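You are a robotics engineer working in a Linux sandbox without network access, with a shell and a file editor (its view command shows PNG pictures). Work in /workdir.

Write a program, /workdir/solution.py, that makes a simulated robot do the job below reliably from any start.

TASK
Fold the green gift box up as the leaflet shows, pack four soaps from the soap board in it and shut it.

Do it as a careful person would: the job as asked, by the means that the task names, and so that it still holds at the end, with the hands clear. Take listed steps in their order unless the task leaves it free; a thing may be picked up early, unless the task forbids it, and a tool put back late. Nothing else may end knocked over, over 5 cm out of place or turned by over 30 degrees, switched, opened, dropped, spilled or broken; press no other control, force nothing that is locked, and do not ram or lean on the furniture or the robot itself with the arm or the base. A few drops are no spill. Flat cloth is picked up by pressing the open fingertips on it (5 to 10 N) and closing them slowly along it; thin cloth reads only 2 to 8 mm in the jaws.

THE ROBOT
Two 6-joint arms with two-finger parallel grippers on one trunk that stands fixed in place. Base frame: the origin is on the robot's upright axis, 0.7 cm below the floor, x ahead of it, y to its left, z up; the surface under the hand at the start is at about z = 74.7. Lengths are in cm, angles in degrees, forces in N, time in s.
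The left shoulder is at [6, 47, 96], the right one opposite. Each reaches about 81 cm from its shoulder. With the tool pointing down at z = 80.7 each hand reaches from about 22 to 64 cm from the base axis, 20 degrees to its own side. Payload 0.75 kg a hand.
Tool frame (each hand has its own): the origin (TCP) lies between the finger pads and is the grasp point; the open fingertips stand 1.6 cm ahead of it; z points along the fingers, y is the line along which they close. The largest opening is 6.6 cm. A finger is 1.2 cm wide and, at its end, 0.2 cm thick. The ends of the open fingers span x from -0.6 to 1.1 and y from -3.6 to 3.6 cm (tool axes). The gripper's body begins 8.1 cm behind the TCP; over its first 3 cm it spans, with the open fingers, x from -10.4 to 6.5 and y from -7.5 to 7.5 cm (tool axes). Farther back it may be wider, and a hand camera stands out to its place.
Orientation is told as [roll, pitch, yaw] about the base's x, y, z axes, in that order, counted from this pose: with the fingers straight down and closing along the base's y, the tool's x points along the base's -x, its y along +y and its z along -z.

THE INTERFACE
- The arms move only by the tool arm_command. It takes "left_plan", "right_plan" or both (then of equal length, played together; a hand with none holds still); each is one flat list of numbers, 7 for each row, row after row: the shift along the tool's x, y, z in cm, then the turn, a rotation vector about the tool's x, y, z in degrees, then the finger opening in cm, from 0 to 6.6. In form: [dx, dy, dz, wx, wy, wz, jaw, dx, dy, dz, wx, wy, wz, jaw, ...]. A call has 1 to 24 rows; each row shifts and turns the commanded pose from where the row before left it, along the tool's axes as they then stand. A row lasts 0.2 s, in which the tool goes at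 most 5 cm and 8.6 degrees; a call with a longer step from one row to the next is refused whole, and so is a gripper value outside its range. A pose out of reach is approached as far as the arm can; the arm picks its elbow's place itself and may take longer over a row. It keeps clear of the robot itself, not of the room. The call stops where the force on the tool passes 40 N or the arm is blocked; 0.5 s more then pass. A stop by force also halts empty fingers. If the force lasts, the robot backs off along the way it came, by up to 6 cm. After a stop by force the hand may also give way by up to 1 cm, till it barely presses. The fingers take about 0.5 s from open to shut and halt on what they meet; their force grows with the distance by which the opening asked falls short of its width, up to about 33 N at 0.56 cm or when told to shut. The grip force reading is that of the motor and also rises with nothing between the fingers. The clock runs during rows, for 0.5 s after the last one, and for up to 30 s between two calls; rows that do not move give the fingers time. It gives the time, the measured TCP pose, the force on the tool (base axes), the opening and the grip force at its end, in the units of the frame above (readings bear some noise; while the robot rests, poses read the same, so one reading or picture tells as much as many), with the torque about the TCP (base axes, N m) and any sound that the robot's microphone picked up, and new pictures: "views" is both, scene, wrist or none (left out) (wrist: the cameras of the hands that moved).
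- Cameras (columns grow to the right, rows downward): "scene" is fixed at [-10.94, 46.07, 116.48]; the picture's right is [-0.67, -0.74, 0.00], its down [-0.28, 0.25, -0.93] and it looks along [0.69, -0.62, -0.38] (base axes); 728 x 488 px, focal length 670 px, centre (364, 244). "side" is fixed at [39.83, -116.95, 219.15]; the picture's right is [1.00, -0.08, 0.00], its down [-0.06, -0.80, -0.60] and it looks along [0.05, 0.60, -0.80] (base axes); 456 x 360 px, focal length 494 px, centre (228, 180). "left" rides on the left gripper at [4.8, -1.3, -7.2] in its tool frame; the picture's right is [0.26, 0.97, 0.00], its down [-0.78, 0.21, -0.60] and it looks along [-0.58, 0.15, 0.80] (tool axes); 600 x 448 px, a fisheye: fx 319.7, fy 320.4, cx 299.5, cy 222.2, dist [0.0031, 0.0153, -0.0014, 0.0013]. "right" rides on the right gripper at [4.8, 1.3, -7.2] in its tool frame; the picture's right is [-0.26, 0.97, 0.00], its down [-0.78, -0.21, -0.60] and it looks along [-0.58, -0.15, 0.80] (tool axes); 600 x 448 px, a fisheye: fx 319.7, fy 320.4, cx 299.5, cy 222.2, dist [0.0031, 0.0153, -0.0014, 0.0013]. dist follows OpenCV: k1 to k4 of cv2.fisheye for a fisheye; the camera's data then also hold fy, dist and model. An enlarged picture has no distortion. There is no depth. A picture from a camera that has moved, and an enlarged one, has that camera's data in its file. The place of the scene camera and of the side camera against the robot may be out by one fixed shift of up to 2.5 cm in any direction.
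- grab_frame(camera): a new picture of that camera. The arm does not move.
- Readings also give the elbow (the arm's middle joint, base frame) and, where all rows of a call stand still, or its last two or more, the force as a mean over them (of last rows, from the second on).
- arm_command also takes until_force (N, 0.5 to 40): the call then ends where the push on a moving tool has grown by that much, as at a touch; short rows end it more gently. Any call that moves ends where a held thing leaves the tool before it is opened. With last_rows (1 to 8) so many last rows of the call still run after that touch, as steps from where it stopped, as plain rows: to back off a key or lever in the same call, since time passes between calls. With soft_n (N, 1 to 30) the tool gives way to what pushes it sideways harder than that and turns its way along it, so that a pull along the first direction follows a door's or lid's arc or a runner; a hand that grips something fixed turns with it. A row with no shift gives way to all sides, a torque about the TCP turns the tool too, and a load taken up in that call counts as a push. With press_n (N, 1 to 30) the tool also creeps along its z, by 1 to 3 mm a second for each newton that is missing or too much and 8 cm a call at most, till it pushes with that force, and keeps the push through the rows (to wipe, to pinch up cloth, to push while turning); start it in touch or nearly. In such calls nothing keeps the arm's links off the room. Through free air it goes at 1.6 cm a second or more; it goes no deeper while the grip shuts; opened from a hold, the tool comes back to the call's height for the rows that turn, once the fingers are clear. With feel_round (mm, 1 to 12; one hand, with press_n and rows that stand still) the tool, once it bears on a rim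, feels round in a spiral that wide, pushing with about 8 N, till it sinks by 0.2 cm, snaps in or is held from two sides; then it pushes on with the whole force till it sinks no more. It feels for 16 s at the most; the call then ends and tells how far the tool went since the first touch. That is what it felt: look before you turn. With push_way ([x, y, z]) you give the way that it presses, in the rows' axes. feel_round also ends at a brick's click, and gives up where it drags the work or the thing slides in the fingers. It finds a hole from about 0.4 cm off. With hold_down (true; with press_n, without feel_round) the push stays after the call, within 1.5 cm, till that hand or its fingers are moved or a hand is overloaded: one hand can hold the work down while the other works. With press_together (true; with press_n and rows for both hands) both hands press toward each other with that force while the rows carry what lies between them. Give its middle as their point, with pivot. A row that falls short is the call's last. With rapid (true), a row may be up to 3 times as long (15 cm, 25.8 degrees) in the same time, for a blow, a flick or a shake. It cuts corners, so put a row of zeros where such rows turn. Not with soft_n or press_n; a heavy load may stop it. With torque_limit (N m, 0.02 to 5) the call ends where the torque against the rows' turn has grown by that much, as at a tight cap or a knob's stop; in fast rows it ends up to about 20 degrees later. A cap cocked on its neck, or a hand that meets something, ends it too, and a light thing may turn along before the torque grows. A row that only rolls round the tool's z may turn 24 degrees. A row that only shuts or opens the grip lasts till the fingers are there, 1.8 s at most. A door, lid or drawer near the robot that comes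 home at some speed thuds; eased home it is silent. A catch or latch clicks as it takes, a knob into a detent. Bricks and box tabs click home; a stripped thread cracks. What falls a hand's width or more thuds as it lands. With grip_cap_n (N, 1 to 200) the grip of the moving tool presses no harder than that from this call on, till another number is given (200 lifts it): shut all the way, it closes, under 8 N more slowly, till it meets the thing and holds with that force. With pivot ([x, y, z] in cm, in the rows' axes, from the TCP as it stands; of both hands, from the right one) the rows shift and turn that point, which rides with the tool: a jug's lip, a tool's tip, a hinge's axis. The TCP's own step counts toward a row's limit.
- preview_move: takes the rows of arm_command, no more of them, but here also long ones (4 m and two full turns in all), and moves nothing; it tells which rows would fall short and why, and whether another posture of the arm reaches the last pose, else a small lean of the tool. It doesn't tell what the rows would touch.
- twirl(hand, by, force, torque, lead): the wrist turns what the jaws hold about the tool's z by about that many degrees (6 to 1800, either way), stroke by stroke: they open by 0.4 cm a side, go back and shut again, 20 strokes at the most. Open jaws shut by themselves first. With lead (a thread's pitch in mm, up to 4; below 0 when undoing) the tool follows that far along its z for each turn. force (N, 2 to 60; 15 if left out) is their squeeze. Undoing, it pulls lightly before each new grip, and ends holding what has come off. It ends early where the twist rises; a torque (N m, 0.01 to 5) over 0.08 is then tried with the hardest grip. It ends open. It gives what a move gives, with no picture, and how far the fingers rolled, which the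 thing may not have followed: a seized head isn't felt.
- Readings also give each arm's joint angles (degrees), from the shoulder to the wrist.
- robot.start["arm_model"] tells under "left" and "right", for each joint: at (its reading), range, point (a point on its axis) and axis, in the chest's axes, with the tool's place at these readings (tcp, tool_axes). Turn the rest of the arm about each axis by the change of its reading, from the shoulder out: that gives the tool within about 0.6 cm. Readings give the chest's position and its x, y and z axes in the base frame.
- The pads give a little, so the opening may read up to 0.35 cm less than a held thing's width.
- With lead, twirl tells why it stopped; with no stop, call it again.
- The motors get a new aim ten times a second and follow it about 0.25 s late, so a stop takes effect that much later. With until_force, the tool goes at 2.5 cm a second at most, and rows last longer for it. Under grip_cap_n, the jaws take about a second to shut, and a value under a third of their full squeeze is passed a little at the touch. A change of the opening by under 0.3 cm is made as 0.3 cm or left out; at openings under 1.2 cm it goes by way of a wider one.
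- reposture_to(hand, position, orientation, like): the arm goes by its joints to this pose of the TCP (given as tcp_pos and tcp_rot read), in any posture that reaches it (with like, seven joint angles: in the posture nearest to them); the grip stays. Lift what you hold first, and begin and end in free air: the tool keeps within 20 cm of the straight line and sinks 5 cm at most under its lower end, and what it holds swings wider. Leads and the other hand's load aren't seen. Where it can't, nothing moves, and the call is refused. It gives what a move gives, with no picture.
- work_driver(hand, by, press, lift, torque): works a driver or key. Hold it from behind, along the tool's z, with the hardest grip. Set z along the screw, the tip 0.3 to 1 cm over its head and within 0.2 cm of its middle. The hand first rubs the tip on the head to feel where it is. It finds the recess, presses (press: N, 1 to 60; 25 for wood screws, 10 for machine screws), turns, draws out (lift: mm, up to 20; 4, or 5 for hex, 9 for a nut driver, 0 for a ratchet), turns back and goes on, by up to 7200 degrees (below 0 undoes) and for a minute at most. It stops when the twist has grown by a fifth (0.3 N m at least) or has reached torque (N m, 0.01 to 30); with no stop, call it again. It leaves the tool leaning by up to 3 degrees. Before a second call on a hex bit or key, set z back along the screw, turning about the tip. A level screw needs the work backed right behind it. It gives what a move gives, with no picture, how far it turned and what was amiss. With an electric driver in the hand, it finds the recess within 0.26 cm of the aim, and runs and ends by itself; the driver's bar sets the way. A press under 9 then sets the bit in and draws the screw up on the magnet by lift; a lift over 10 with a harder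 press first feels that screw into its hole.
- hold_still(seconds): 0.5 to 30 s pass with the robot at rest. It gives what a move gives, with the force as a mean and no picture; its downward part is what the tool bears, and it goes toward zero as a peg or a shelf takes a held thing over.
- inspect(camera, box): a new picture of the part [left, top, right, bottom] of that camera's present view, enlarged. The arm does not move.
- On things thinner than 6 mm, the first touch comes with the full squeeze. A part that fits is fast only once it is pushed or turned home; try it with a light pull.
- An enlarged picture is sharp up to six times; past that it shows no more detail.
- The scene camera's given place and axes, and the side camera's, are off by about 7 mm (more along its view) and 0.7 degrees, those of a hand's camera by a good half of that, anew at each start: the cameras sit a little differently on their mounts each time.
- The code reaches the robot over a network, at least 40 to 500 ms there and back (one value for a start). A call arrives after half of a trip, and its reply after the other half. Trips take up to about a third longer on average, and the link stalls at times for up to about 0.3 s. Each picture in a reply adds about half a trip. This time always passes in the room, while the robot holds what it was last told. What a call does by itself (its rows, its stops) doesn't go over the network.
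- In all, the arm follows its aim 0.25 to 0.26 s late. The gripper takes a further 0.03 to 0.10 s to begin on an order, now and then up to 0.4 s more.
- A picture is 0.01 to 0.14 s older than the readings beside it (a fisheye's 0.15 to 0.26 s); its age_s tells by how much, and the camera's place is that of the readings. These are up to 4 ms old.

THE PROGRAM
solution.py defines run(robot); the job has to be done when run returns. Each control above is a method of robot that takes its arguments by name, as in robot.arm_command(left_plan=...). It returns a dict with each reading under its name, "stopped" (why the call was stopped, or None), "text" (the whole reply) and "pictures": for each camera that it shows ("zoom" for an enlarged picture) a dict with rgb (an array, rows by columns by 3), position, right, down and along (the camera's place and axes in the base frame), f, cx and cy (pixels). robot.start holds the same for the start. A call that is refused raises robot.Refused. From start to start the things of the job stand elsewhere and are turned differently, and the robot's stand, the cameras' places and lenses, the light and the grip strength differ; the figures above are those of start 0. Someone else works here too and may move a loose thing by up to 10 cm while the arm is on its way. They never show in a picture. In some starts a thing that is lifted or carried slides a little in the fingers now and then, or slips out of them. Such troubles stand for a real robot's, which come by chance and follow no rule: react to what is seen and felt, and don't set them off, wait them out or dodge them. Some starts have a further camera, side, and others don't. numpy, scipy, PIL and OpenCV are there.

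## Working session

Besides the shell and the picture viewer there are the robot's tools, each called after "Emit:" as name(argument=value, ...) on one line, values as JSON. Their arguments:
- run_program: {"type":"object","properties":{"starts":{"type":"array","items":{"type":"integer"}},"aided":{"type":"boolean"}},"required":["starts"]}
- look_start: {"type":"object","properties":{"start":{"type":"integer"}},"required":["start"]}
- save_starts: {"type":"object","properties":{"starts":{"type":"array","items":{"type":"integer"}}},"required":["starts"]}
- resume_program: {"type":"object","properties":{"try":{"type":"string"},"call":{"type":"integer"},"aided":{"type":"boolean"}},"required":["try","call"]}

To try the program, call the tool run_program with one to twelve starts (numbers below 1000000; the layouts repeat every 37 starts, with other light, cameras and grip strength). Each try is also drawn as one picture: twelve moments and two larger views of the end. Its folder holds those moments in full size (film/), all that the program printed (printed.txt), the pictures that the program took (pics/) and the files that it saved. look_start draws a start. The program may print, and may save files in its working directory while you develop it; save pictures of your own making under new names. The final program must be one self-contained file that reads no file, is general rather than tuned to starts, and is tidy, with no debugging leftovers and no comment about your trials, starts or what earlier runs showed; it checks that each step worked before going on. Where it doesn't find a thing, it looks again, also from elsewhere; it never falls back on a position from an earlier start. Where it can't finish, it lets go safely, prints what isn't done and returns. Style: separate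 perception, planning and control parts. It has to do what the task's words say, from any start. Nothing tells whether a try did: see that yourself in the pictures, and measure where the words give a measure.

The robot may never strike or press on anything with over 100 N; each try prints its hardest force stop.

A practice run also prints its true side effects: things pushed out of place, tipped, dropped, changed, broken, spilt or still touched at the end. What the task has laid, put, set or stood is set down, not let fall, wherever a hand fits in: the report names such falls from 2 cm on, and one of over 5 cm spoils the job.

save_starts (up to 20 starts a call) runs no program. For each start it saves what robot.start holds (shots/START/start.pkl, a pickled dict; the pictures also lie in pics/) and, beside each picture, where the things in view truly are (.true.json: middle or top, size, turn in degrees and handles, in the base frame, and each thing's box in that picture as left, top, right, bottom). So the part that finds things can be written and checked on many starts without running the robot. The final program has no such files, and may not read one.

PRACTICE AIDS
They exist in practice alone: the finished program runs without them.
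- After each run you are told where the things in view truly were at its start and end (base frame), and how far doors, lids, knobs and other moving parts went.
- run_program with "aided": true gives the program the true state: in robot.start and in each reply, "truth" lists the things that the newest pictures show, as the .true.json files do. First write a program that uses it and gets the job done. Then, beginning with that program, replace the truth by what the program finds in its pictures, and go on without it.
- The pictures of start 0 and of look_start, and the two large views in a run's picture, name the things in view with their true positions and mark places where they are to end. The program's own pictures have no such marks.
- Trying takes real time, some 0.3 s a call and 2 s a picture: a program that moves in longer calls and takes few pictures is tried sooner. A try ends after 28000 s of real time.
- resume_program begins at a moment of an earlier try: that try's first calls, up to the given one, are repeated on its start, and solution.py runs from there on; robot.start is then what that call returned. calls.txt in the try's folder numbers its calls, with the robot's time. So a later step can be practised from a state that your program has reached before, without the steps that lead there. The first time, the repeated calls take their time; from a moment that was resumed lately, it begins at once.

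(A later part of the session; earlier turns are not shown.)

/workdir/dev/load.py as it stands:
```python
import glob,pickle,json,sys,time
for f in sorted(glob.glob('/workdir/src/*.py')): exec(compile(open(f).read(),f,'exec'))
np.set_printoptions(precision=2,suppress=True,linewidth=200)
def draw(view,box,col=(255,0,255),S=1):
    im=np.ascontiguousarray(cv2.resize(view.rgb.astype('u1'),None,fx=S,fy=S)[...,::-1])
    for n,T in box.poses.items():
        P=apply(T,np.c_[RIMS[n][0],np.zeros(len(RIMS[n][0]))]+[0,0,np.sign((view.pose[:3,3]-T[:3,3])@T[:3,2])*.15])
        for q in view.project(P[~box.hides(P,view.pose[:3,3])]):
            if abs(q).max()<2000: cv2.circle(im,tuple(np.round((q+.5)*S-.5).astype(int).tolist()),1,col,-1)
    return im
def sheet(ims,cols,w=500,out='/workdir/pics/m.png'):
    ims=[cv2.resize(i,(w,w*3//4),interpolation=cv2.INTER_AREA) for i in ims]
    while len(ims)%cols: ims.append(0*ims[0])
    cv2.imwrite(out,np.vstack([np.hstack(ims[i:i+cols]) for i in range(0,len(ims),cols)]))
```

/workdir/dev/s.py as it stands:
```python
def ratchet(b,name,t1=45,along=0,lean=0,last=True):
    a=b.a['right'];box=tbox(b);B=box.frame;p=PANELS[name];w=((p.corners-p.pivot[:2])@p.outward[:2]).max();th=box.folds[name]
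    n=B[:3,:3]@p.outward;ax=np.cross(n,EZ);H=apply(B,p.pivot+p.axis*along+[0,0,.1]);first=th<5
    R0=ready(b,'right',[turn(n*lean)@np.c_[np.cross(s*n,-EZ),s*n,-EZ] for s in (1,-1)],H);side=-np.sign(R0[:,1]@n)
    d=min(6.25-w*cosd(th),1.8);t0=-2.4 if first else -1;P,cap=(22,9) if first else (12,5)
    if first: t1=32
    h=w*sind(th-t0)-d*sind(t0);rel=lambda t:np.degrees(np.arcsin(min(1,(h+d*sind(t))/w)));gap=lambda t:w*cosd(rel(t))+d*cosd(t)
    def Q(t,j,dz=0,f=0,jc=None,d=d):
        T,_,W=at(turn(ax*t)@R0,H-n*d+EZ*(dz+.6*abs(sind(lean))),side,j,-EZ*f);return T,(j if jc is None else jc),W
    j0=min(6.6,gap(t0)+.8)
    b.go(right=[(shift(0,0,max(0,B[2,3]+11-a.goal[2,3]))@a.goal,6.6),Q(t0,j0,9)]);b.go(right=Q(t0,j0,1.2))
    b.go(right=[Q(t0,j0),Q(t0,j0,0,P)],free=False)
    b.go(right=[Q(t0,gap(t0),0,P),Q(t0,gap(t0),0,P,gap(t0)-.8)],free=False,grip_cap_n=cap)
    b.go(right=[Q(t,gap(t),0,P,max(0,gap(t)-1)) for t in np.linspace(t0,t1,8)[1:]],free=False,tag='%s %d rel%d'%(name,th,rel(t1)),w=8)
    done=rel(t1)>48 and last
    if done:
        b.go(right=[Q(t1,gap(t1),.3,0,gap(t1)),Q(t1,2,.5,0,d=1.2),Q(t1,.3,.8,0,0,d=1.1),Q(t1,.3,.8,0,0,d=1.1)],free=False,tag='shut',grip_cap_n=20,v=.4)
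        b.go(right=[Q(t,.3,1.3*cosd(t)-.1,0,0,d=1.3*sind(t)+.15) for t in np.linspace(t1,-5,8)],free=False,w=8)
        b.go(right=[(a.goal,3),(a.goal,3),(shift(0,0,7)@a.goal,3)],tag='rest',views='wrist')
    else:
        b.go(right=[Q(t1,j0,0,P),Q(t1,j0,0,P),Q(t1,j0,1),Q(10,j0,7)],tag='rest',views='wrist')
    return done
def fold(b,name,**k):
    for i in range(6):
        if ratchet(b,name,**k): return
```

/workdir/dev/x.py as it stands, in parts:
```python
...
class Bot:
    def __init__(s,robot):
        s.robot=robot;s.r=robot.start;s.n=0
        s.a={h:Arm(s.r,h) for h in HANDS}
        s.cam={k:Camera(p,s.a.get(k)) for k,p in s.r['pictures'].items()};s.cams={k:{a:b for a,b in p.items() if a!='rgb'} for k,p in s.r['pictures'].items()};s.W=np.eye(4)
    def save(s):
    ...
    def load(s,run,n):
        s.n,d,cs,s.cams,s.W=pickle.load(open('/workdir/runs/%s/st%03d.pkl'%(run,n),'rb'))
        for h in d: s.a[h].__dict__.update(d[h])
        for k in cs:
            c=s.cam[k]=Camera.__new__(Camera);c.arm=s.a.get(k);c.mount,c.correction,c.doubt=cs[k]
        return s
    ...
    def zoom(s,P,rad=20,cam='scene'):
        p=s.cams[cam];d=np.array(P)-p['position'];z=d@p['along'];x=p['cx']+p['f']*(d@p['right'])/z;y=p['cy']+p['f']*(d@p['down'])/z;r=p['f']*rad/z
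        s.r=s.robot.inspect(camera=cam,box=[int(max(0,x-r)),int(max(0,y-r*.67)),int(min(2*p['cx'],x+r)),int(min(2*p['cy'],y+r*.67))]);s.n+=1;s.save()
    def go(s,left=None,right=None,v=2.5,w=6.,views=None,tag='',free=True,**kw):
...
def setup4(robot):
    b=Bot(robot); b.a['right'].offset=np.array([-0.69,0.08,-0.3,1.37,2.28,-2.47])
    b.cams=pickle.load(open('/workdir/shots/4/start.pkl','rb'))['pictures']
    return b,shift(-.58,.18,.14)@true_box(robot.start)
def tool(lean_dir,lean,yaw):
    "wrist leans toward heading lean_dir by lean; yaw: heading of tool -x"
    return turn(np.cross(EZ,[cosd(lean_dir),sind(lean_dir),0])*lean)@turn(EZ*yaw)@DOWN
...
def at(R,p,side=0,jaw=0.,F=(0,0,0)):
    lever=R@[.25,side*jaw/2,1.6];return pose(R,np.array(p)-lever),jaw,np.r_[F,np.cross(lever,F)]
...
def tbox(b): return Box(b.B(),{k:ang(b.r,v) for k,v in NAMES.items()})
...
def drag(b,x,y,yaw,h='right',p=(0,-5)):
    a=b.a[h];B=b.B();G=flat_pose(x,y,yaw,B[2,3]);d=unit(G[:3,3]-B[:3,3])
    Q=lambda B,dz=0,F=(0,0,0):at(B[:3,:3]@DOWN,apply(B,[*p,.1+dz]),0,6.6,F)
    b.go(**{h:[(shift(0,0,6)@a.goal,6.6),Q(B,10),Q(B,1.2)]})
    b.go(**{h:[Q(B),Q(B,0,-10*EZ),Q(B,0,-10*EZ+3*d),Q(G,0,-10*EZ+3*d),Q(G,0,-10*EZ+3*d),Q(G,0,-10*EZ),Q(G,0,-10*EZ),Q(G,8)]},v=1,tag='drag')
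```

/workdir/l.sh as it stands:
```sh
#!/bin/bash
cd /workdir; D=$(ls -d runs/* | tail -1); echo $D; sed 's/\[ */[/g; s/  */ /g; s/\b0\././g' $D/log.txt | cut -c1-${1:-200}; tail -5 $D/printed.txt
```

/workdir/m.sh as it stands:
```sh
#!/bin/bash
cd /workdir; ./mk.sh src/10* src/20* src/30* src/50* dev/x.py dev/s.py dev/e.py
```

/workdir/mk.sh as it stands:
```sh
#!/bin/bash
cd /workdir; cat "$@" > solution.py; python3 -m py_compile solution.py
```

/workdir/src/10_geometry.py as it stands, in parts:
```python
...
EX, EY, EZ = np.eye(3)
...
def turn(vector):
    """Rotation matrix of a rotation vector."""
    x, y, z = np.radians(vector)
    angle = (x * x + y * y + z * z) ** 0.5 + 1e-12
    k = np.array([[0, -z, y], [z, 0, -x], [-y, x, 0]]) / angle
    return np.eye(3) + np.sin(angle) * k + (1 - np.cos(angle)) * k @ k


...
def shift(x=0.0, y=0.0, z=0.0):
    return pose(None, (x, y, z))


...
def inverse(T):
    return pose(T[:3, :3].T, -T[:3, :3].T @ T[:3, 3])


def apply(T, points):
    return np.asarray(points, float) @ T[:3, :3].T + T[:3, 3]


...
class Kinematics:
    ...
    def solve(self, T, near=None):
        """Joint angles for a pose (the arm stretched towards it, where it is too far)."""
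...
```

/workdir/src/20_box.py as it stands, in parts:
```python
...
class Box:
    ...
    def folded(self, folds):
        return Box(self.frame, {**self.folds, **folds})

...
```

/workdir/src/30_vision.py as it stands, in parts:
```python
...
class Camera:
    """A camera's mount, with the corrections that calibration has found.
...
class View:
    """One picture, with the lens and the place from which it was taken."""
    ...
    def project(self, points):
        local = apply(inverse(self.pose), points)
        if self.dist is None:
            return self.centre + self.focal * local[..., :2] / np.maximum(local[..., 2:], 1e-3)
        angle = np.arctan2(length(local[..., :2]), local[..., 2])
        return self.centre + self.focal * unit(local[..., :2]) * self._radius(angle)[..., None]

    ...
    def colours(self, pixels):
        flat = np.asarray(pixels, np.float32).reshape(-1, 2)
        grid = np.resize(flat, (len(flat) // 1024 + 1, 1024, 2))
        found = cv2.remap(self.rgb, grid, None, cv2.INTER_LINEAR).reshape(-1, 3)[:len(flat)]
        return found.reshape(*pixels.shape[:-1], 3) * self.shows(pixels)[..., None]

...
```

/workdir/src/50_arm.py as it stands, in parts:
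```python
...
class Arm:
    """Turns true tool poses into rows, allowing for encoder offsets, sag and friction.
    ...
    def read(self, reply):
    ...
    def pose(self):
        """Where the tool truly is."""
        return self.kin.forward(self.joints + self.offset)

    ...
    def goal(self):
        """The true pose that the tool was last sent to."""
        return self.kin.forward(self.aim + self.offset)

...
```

```bash
cd /workdir && ./l.sh; cat > /tmp/t.py <<'EOF'
exec(open('/workdir/dev/load.py').read())
D=sorted(glob.glob('runs/*'))[-1];n,d,cs,_,_=pickle.load(open('runs/019_start4/st024.pkl','rb'));ims=[]
st=pickle.load(open('shots/4/start.pkl','rb'));a=Arm(st,'right');a.offset=d['right']['offset']
for k in (0,1):
    r=pickle.load(open(D+'/z%d.pkl'%k,'rb'));a.read(r);p=r['pictures']['zoom'];c=Camera(p);m,co,_=cs['scene'];c.mount=m@pose(turn(co[3:6]),co[:3])@inverse(m)@c.mount;v=View(c,p);S=24
    X,Z=np.meshgrid(np.arange(-13*S,13*S)/S,np.arange(-24*S,3*S)/S);P=np.stack([X*k,X*(1-k),Z],-1)
    im=(255*(v.colours(v.project(apply(a.pose,P)))/255)**.6).astype('u1')[...,::-1].copy()
    for x in range(-12,13,2):
        cv2.putText(im,str(x),((x+13)*S,27*S-4),0,.4,(0,0,255))
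        for z in range(-22,3,2): cv2.circle(im,((x+13)*S,(z+24)*S),1,(0,0,255),-1);cv2.putText(im,str(z),(0,(z+24)*S),0,.4,(0,0,255))
    ims.append(im)
cv2.imwrite('pics/m.png',np.hstack(ims))
EOF
python3 /tmp/t.py
```

```text
runs/024_start4
31 drag r e [-.04 -.04 -.04] er [-.1 .4 .4] F [1. 1. -4.] gap 6.58 .1 box[39.6, -17.1, 74.9] -1.0 t0
36 ('side', 1) 0 rel7 r e [-.59 -.06 -.32] er [.2 1.2 -.7] F [3. 4. 20.] gap 4.92 .1 box[39.4, -17.1, 74.9] -2.0 t0 ls=3
37 rest r e [-.01 .01 -.05] er [. -.2 .2] F [-7. -5. 1.] gap 6.6 .0 box[39.0, -17.3, 74.9] -1.0 t0 ls=3
42 ('side', 1) 3 rel10 r e [-.11 -.08 -.01] er [.3 .5 .1] F [8. 6. 20.] gap 5.97 7.0 box[38.9, -17.4, 74.9] -2.0 t0 ls=43
43 rest r e [-.07 -.05 .03] er [.1 . . ] F [-7. -5. .] gap 6.58 .0 box[38.6, -17.6, 74.9] -2.0 t0 ls=17
48 ('side', 1) 17 rel27 r e [-.17 -.13 -.14] er [.2 .6 .4] F [5. 1. 13.] gap 4.85 7.2 box[37.6, -17.7, 74.9] -1.0 t0 ls=63
49 rest r e [-.06 -.07 .08] er [.1 -.1 .1] F [-7. -4. .] gap 6.55 .1 box[37.2, -17.8, 74.9] -1.0 t0 ls=32
54 ('side', 1) 32 rel49 r e [-.17 -.07 -.2 ] er [.4 .6 .2] F [4. 2. 7.] gap 3.73 2.0 box[37.3, -17.8, 74.9] -1.0 t0 ls=100
55 shut r e [.01 -.05 .07] er [.1 -.1 -.1] F [1. -. 3.] gap .23 17.6 box[37.2, -17.7, 75.0] -2.0 t0 ls=132
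57 rest r e [.03 .03 -.41] er [-.3 .3 -. ] F [-. 1. -5.] gap 3.0 .1 box[36.6, -17.5, 74.9] .0 t0 ls=69
 !! ["right hand out of reach, approached as far as the arm can: row 4 (row 4: the arm would meet the robot's body; short by 2.0 cm and .0 degrees)"]Traceback (most recent call last):
  File "/tmp/t.py", line 5, in <module>
    r=pickle.load(open(D+'/z%d.pkl'%k,'rb'));a.read(r);p=r['pictures']['zoom'];c=Camera(p);m,co,_=cs['scene'];c.mount=m@pose(turn(co[3:6]),co[:3])@inverse(m)@c.mount;v=View(c,p);S=24
                                             ~~~~~~^^^
  File "/workdir/src/50_arm.py", line 32, in read
    R = Rotation.from_euler("xyz", reply[name + "tcp_rot"], degrees=True).as_matrix() @ DOWN
                                   ~~~~~^^^^^^^^^^^^^^^^^^
KeyError: 'right_tcp_rot'
```

View /workdir/pics/m.png

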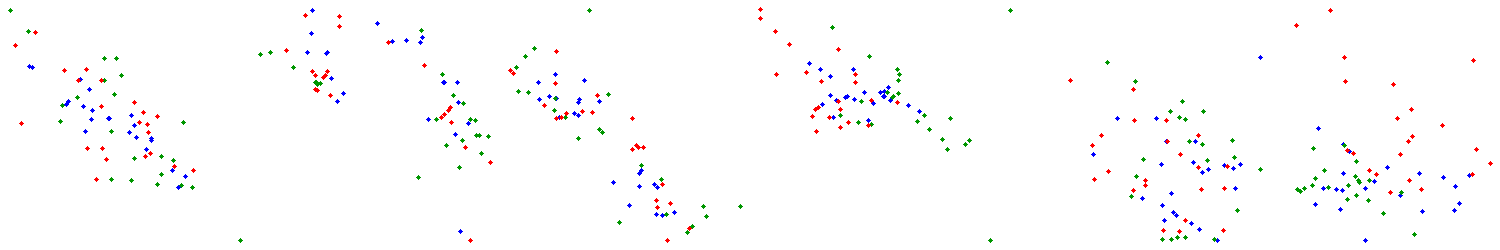

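```bash
cd /workdir && sed -i "s/a.read(r);p=/a.joints=pickle.load(open(D+'\/st%03d.pkl'%(25+2*k),'rb'))[1]['right']['joints'];p=/" /tmp/t.py && python3 /tmp/t.py && echo ok
```

```text
ok
```

View /workdir/pics/m.png

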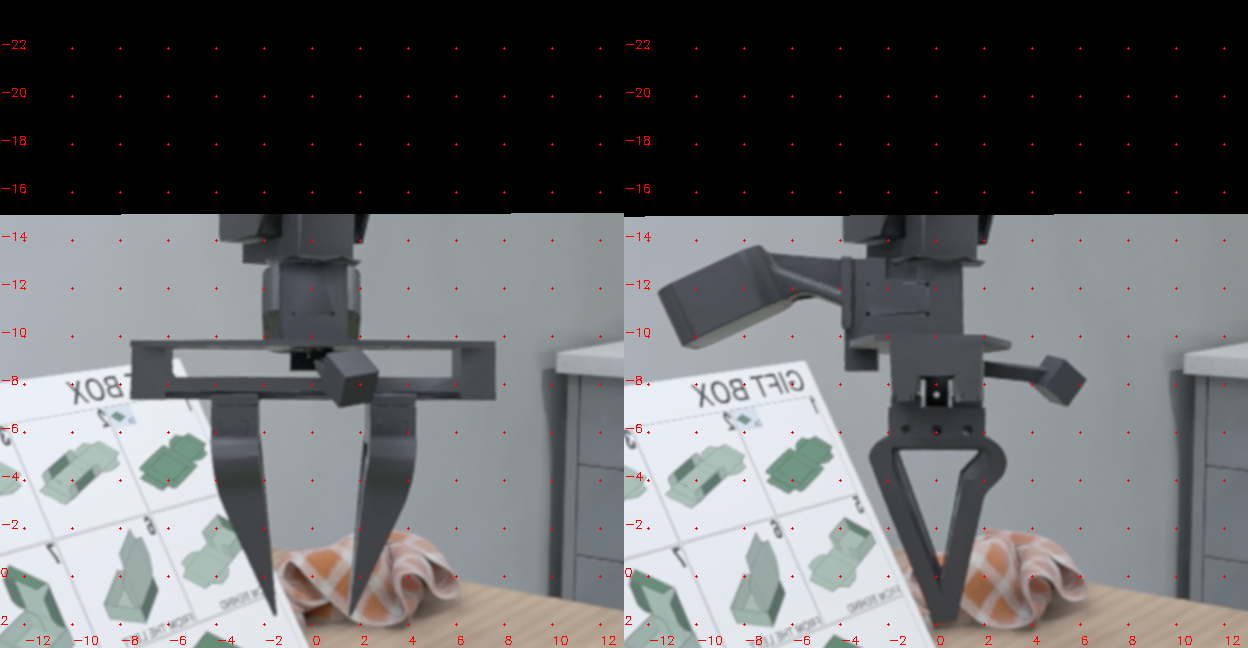

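```bash
cd /workdir
python3 - <<'EOF'
s=open('dev/s.py').read()
s=s.replace("[Q(t1,j0,0,P),Q(t1,j0,0,P),Q(t1,j0,1),Q(10,j0,7)]","[Q(t1,gap(t1)+.2,0,5),Q(t1,gap(t1)+.3,0,3),Q(t1-20,j0,.1),Q(t1-25,j0,1),Q(10,j0,7)]")
s+='''
def lt(B,lean,head=90,roll=0):
    "left tool leaning toward heading (box frame), jaw axis in the lean plane"
    return B[:3,:3]@tool(head,lean,head-90+roll)
def pin_left(b,p,P=12,lean=42):
    B=b.B();R=lt(B,lean,105);Q=lambda dz,f=0:at(R,apply(B,[*p,.25+dz]),0,0,-EZ*f)
    b.go(left=[Q(12),Q(1.5)]);b.go(left=[Q(0),Q(0,P)],free=False,tag='pin')
def up(b,h,dz=8,j=None,**k):
    a=b.a[h];j=a.jaw if j is None else j;b.go(**{h:[(a.goal,j),(shift(0,0,dz)@a.goal,j)]},**k)
def ear(b,s,t,top=134):
    a=b.a['right'];box=tbox(b);name=('ear',s,t)
    def Q(th,j,flip,out=0):
        T=box.folded({name:th,('side',s):max(box.folds['side',s],min(88,box.folds['side',s]+th/4))}).poses[name];z=-s*EX;y=flip*EZ
        return at(T[:3,:3]@np.c_[np.cross(y,z),y,z],apply(T,[s*(12.6+out),t*11.3,0]),0,j)
    flip=min((1,-1),key=lambda f:max(abs(a.kin.solve(Q(th,0,f)[0])[5]) for th in range(0,140,10)))
    b.go(right=[(shift(0,0,max(0,box.frame[2,3]+12-a.goal[2,3]))@a.goal,3),Q(0,3,flip,7)],w=8);b.go(right=Q(0,3,flip));b.go(right=Q(0,0,flip),grip_cap_n=15,free=False)
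    b.go(right=[Q(th,0,flip) for th in np.linspace(0,top,19)],w=8.2,free=False,tag=str(name))
    b.go(right=[Q(th,0,flip) for th in np.linspace(top,80,8)]+[Q(80,2.5,flip)]*2+[Q(80,2.5,flip,8)],w=8.2,tag='rest',views='wrist')
'''
open('dev/s.py','w').write(s)
EOF
cat > dev/e.py <<'EOF'
def run(robot):
    b=Bot(robot).load('024_start4',57);b.quiet=1
    drag(b,42,-17,0,p=(-2,-8))
    fold(b,('side',-1))
    pin_left(b,(0,17))
    for s,t in ((1,-1),(-1,-1),(1,1),(-1,1)): ear(b,s,t)
    up(b,'left',15);b.zoom(b.B()[:3,3],20)
EOF
./m.sh
```

```text
(no output)
```

Emit:
resume_program(try="024_start4", call=57, aided=true)

```text
start 4: the program ran to its end; ended at 291 s after 36 calls; force stops 0; side effects: gift box inner is still touched; gift box right back ear is still touched; picture: runs/025_start4/film.png
truly, at the start (base frame, cm): green gift box middle [42.7, -7.5, 74.9], turned 177.0 degrees; soap middle [38.5, 33.1, 76.6], turned -148.0 degrees; green gift box inside top [42.7, -7.6, 75.1], turned 177.0 degrees; soap middle [47.3, 20.7, 76.6], turned -147.0 degrees; soap middle [42.3, 26.4, 76.6], turned -144.0 degrees; soap middle [33.5, 38.8, 76.6], turned -143.0 degrees; green gift box right front ear middle [30.9, 4.0, 74.9], turned to -0.0 degrees (shut 90.0, open 0.0); green gift box right side middle [30.3, -6.8, 74.9], turned to 0.0 degrees (shut 90.0, open 0.0); green gift box front wall middle [43.3, 3.4, 74.9], turned to -0.0 degrees (shut 90.0, open 0.0); green gift box wall top middle [43.5, 6.5, 74.9], turned to -0.0 degrees (shut 90.0, open 0.0); green gift box inner wall middle [43.7, 9.6, 74.9], turned to -0.0 degrees (shut 90.0, open 0.0); green gift box right back ear middle [29.7, -17.5, 74.9], turned to 0.0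 degrees (shut 90.0, open 0.0); green gift box back wall middle [42.0, -18.4, 74.9], turned to -0.0 degrees (shut 90.0, open 0.0); green gift box left front ear middle [55.7, 2.5, 74.9], turned to -0.0 degrees (shut 90.0, open 0.0); green gift box left side middle [55.1, -8.2, 74.9], turned to 0.0 degrees (shut 90.0, open 0.0); soap board middle [40.4, 29.7, 75.2], turned -145.0 degrees
truly, at the end (base frame, cm): green gift box middle [43.0, -16.5, 74.9], turned 178.0 degrees; soap middle [38.5, 33.1, 76.6], turned -148.0 degrees; green gift box inside top [43.0, -16.7, 75.1], turned 178.0 degrees; soap middle [47.3, 20.7, 76.6], turned -147.0 degrees; soap middle [42.3, 26.4, 76.6], turned -144.0 degrees; soap middle [33.5, 38.8, 76.6], turned -143.0 degrees; green gift box inner wall middle [43.7, 0.5, 74.9], turned to 0.1 degrees (shut 90.0, open 0.0); green gift box right back ear middle [30.6, -26.9, 76.2], turned to -2.2 degrees (shut 90.0, open 0.0); green gift box wall top middle [43.5, -2.5, 74.9], turned to 0.0 degrees (shut 90.0, open 0.0); green gift box front wall middle [43.4, -5.6, 74.9], turned to -0.2 degrees (shut 90.0, open 0.0); green gift box right side middle [31.0, -16.1, 76.4], turned to 31.1 degrees (shut 90.0, open 0.0); green gift box back wall middle [42.6, -27.5, 74.9], turned to 0.1 degrees (shut 90.0, open 0.0); green gift box right lid wing middle [30.9, -37.8, 74.9], turned to 0.1 degrees (shut 90.0, open 0.0); green gift box left front ear middle [54.1, -6.2, 77.5], turned to -0.0 degrees (shut 90.0, open 0.0); green gift box right front ear middle [31.4, -5.4, 76.4], turned to 0.0 degrees (shut 90.0, open 0.0); green gift box lid middle [42.2, -37.9, 74.9], turned to -0.0 degrees (shut 90.0, open 0.0)
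truly, parts that move: green gift box right front ear turns from 90 (shut) to 0 (open) degrees: -0 at the start, -0 to 0.3 on the way, 0 at the end; green gift box right side turns from 90 (shut) to 0 (open) degrees: 0 at the start, 0 to 129.5 on the way, 31.1 at the end; green gift box front wall turns from 90 (shut) to 0 (open) degrees: -0 at the start, -1.5 to 0.3 on the way, -0.2 at the end; green gift box wall top turns from 90 (shut) to 0 (open) degrees: -0 at the start, -0 to 1 on the way, 0 at the end; green gift box inner wall turns from 90 (shut) to 0 (open) degrees: -0 at the start, -0 to 1.6 on the way, 0.1 at the end; green gift box right back ear turns from 90 (shut) to 0 (open) degrees: 0 at the start, -2.2 to 0 on the way, -2.2 at the end; green gift box back wall turns from 90 (shut) to 0 (open) degrees: -0 at the start, -1.5 to 0.7 on the way, 0.1 at the end; green gift box left front ear turns from 90 (shut) to 0 (open) degrees: -0 at the start, -0 to -0 on the way, -0 at the end
```

```bash
cd /workdir && ./l.sh
```

```text
runs/025_start4
59 drag r e [.09 -. .02] er [-. .1 .5] F [. 1. -4.] gap 6.6 .0 box[41.0, -17.1, 74.9] 2.0 t0 ls=68
64 ('side', -1) 0 rel7 r e [-.33 -.3 -.05] er [-.1 -.5 .6] F [-7. -4. 23.] gap 5.72 5.2 box[40.9, -17.1, 74.9] 2.0 t0 ls=68 rs=37
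65 rest r e [.02 .04 .01] er [.3 -.1 .2] F [1. 1. -5.] gap 6.47 .1 box[41.3, -16.9, 74.9] 1.0 t0 ls=68 rs=13
70 ('side', -1) 13 rel22 r e [-.49 -.22 -.08] er [-.2 .1 .8] F [-10. -8. 20.] gap 5.2 2.2 box[41.2, -16.9, 74.9] 1.0 t0 ls=68 rs=63
71 rest r e [.1 .08 -.2 ] er [.2 -. .2] F [4. 6. -3.] gap 6.6 .1 box[42.0, -16.9, 74.9] 1.0 t0 ls=68 rs=28
76 ('side', -1) 28 rel42 r e [-.3 -.26 .02] er [-.3 -.1 .5] F [-7. -6. 18.] gap 4.8 2.3 box[41.9, -16.9, 74.9] 1.0 t0 ls=68 rs=82
77 rest r e [-.04 -.07 -.14] er [.2 .1 .1] F [5. 6. -3.] gap 6.6 .1 box[42.5, -16.7, 74.9] .0 t0 ls=68 rs=40
82 ('side', -1) 40 rel64 r e [-.27 -.19 -.25] er [-.5 -.1 .4] F [-6. -4. 14.] gap 2.65 .0 box[42.3, -16.7, 74.9] .0 t0 ls=68 rs=112
83 shut r e [.12 -.1 -.07] er [-.5 . .3] F [-6. -5. 3.] gap .3 13.1 box[43.0, -16.7, 75.0] -1.0 t1 ls=68 rs=129
85 rest r e [. .18 .02] er [. .1 .3] F [. 1. -4.] gap 3.0 .1 box[43.1, -16.5, 74.9] -2.0 t0 ls=68 rs=67
87 pin l e [-.1 .07 -.07] er [.2 -.1 -.2] F [4. -2. 10.] gap .0 25.8 box[43.1, -16.5, 74.9] -2.0 t0 ls=68 rs=67
91 ('ear', 1, -1) r e [-.2 .15 -.25] er [-.1 .7 .3] F [-7. -4. -1.] gap .23 16.1 box[43.0, -16.5, 75.4] -2.0 t1 bw=-1 fw=-1 iw=1 lbe=133 ls=85 wt=1
92 rest r e [.03 .07 -.17] er [-.1 .6 .1] F [. -. -5.] gap 2.5 .1 box[43.0, -16.5, 74.9] -2.0 t0 lbe=70 ls=67
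 !! ["right hand out of reach, approached as far as the arm can: row 11 (row 11: the arm would meet the robot's body; short by 1.1 cm and 4.0 degrees)"]
```

```bash
cd /workdir && ls -la . src dev && cat m.sh l.sh r.sh mk.sh
```

```text
.:
total 112
drwxr-xr-x  9 agent agent  4096 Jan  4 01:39 .
drwxr-xr-x 22 root  root   4096 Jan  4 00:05 ..
drwxr-xr-x  2 agent agent  4096 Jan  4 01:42 __pycache__
drwxr-xr-x  2 agent agent  4096 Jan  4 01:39 dev
-rw-r--r--  1 agent agent  1151 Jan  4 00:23 geo0.py
-rwxr-xr-x  1 agent agent   159 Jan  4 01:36 l.sh
-rwxr-xr-x  1 agent agent    92 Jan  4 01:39 m.sh
-rwxr-xr-x  1 agent agent    83 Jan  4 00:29 mk.sh
-rw-r--r--  1 agent agent   614 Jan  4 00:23 mont.py
drwxr-xr-x  2 agent agent  4096 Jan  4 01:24 pics
-rwxr-xr-x  1 agent agent   280 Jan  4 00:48 r.sh
-rw-r--r--  1 agent agent  1047 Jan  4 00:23 rect0.py
drwxr-xr-x 26 agent agent  4096 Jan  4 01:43 runs
drwxr-xr-x 42 agent agent  4096 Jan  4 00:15 shots
-rw-r--r--  1 agent agent 35611 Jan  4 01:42 solution.py
drwxr-xr-x  2 agent agent  4096 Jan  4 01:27 src
drwxr-xr-x  3 agent agent  4096 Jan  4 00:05 start0
-rw-r--r--  1 agent agent   712 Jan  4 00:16 summ.py
-rw-r--r--  1 agent agent   829 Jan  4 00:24 top0.py

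dev:
total 53816
drwxr-xr-x 2 agent agent     4096 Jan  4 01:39 .
drwxr-xr-x 9 agent agent     4096 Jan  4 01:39 ..
-rw-r--r-- 1 agent agent 55050322 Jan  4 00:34 cal1.pkl
-rw-r--r-- 1 agent agent     4816 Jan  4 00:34 cal1.py
-rw-r--r-- 1 agent agent     2251 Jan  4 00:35 cal2.py
-rw-r--r-- 1 agent agent     1776 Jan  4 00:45 cal3.py
-rw-r--r-- 1 agent agent     1188 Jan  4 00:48 cal4.py
-rw-r--r-- 1 agent agent      243 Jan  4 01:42 e.py
-rw-r--r-- 1 agent agent     3945 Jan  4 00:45 lib0.py
-rw-r--r-- 1 agent agent      914 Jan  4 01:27 load.py
-rw-r--r-- 1 agent agent     3115 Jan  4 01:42 s.py
-rw-r--r-- 1 agent agent     7194 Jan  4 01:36 x.py

src:
total 44
drwxr-xr-x 2 agent agent  4096 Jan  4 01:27 .
drwxr-xr-x 9 agent agent  4096 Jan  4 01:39 ..
-rw-r--r-- 1 agent agent  5004 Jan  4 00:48 10_geometry.py
-rw-r--r-- 1 agent agent  5590 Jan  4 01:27 20_box.py
-rw-r--r-- 1 agent agent 10096 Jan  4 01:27 30_vision.py
-rw-r--r-- 1 agent agent  4369 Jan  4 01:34 50_arm.py
#!/bin/bash
cd /workdir; ./mk.sh src/10* src/20* src/30* src/50* dev/x.py dev/s.py dev/e.py
#!/bin/bash
cd /workdir; D=$(ls -d runs/* | tail -1); echo $D; sed 's/\[ */[/g; s/  */ /g; s/\b0\././g' $D/log.txt | cut -c1-${1:-200}; tail -5 $D/printed.txt
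#!/bin/bash
# show log of last run and montage its pictures: r.sh cols width
cd /workdir; D=$(ls -d runs/* | tail -1); echo $D; cut -c1-${3:-190} $D/log.txt; tail -5 $D/printed.txt; rm -f pics/m.png
python3 mont.py pics/m.png ${1:-4} ${2:-480} $(ls $D/pics/*.png | grep -v /000_)
#!/bin/bash
cd /workdir; cat "$@" > solution.py; python3 -m py_compile solution.py
```

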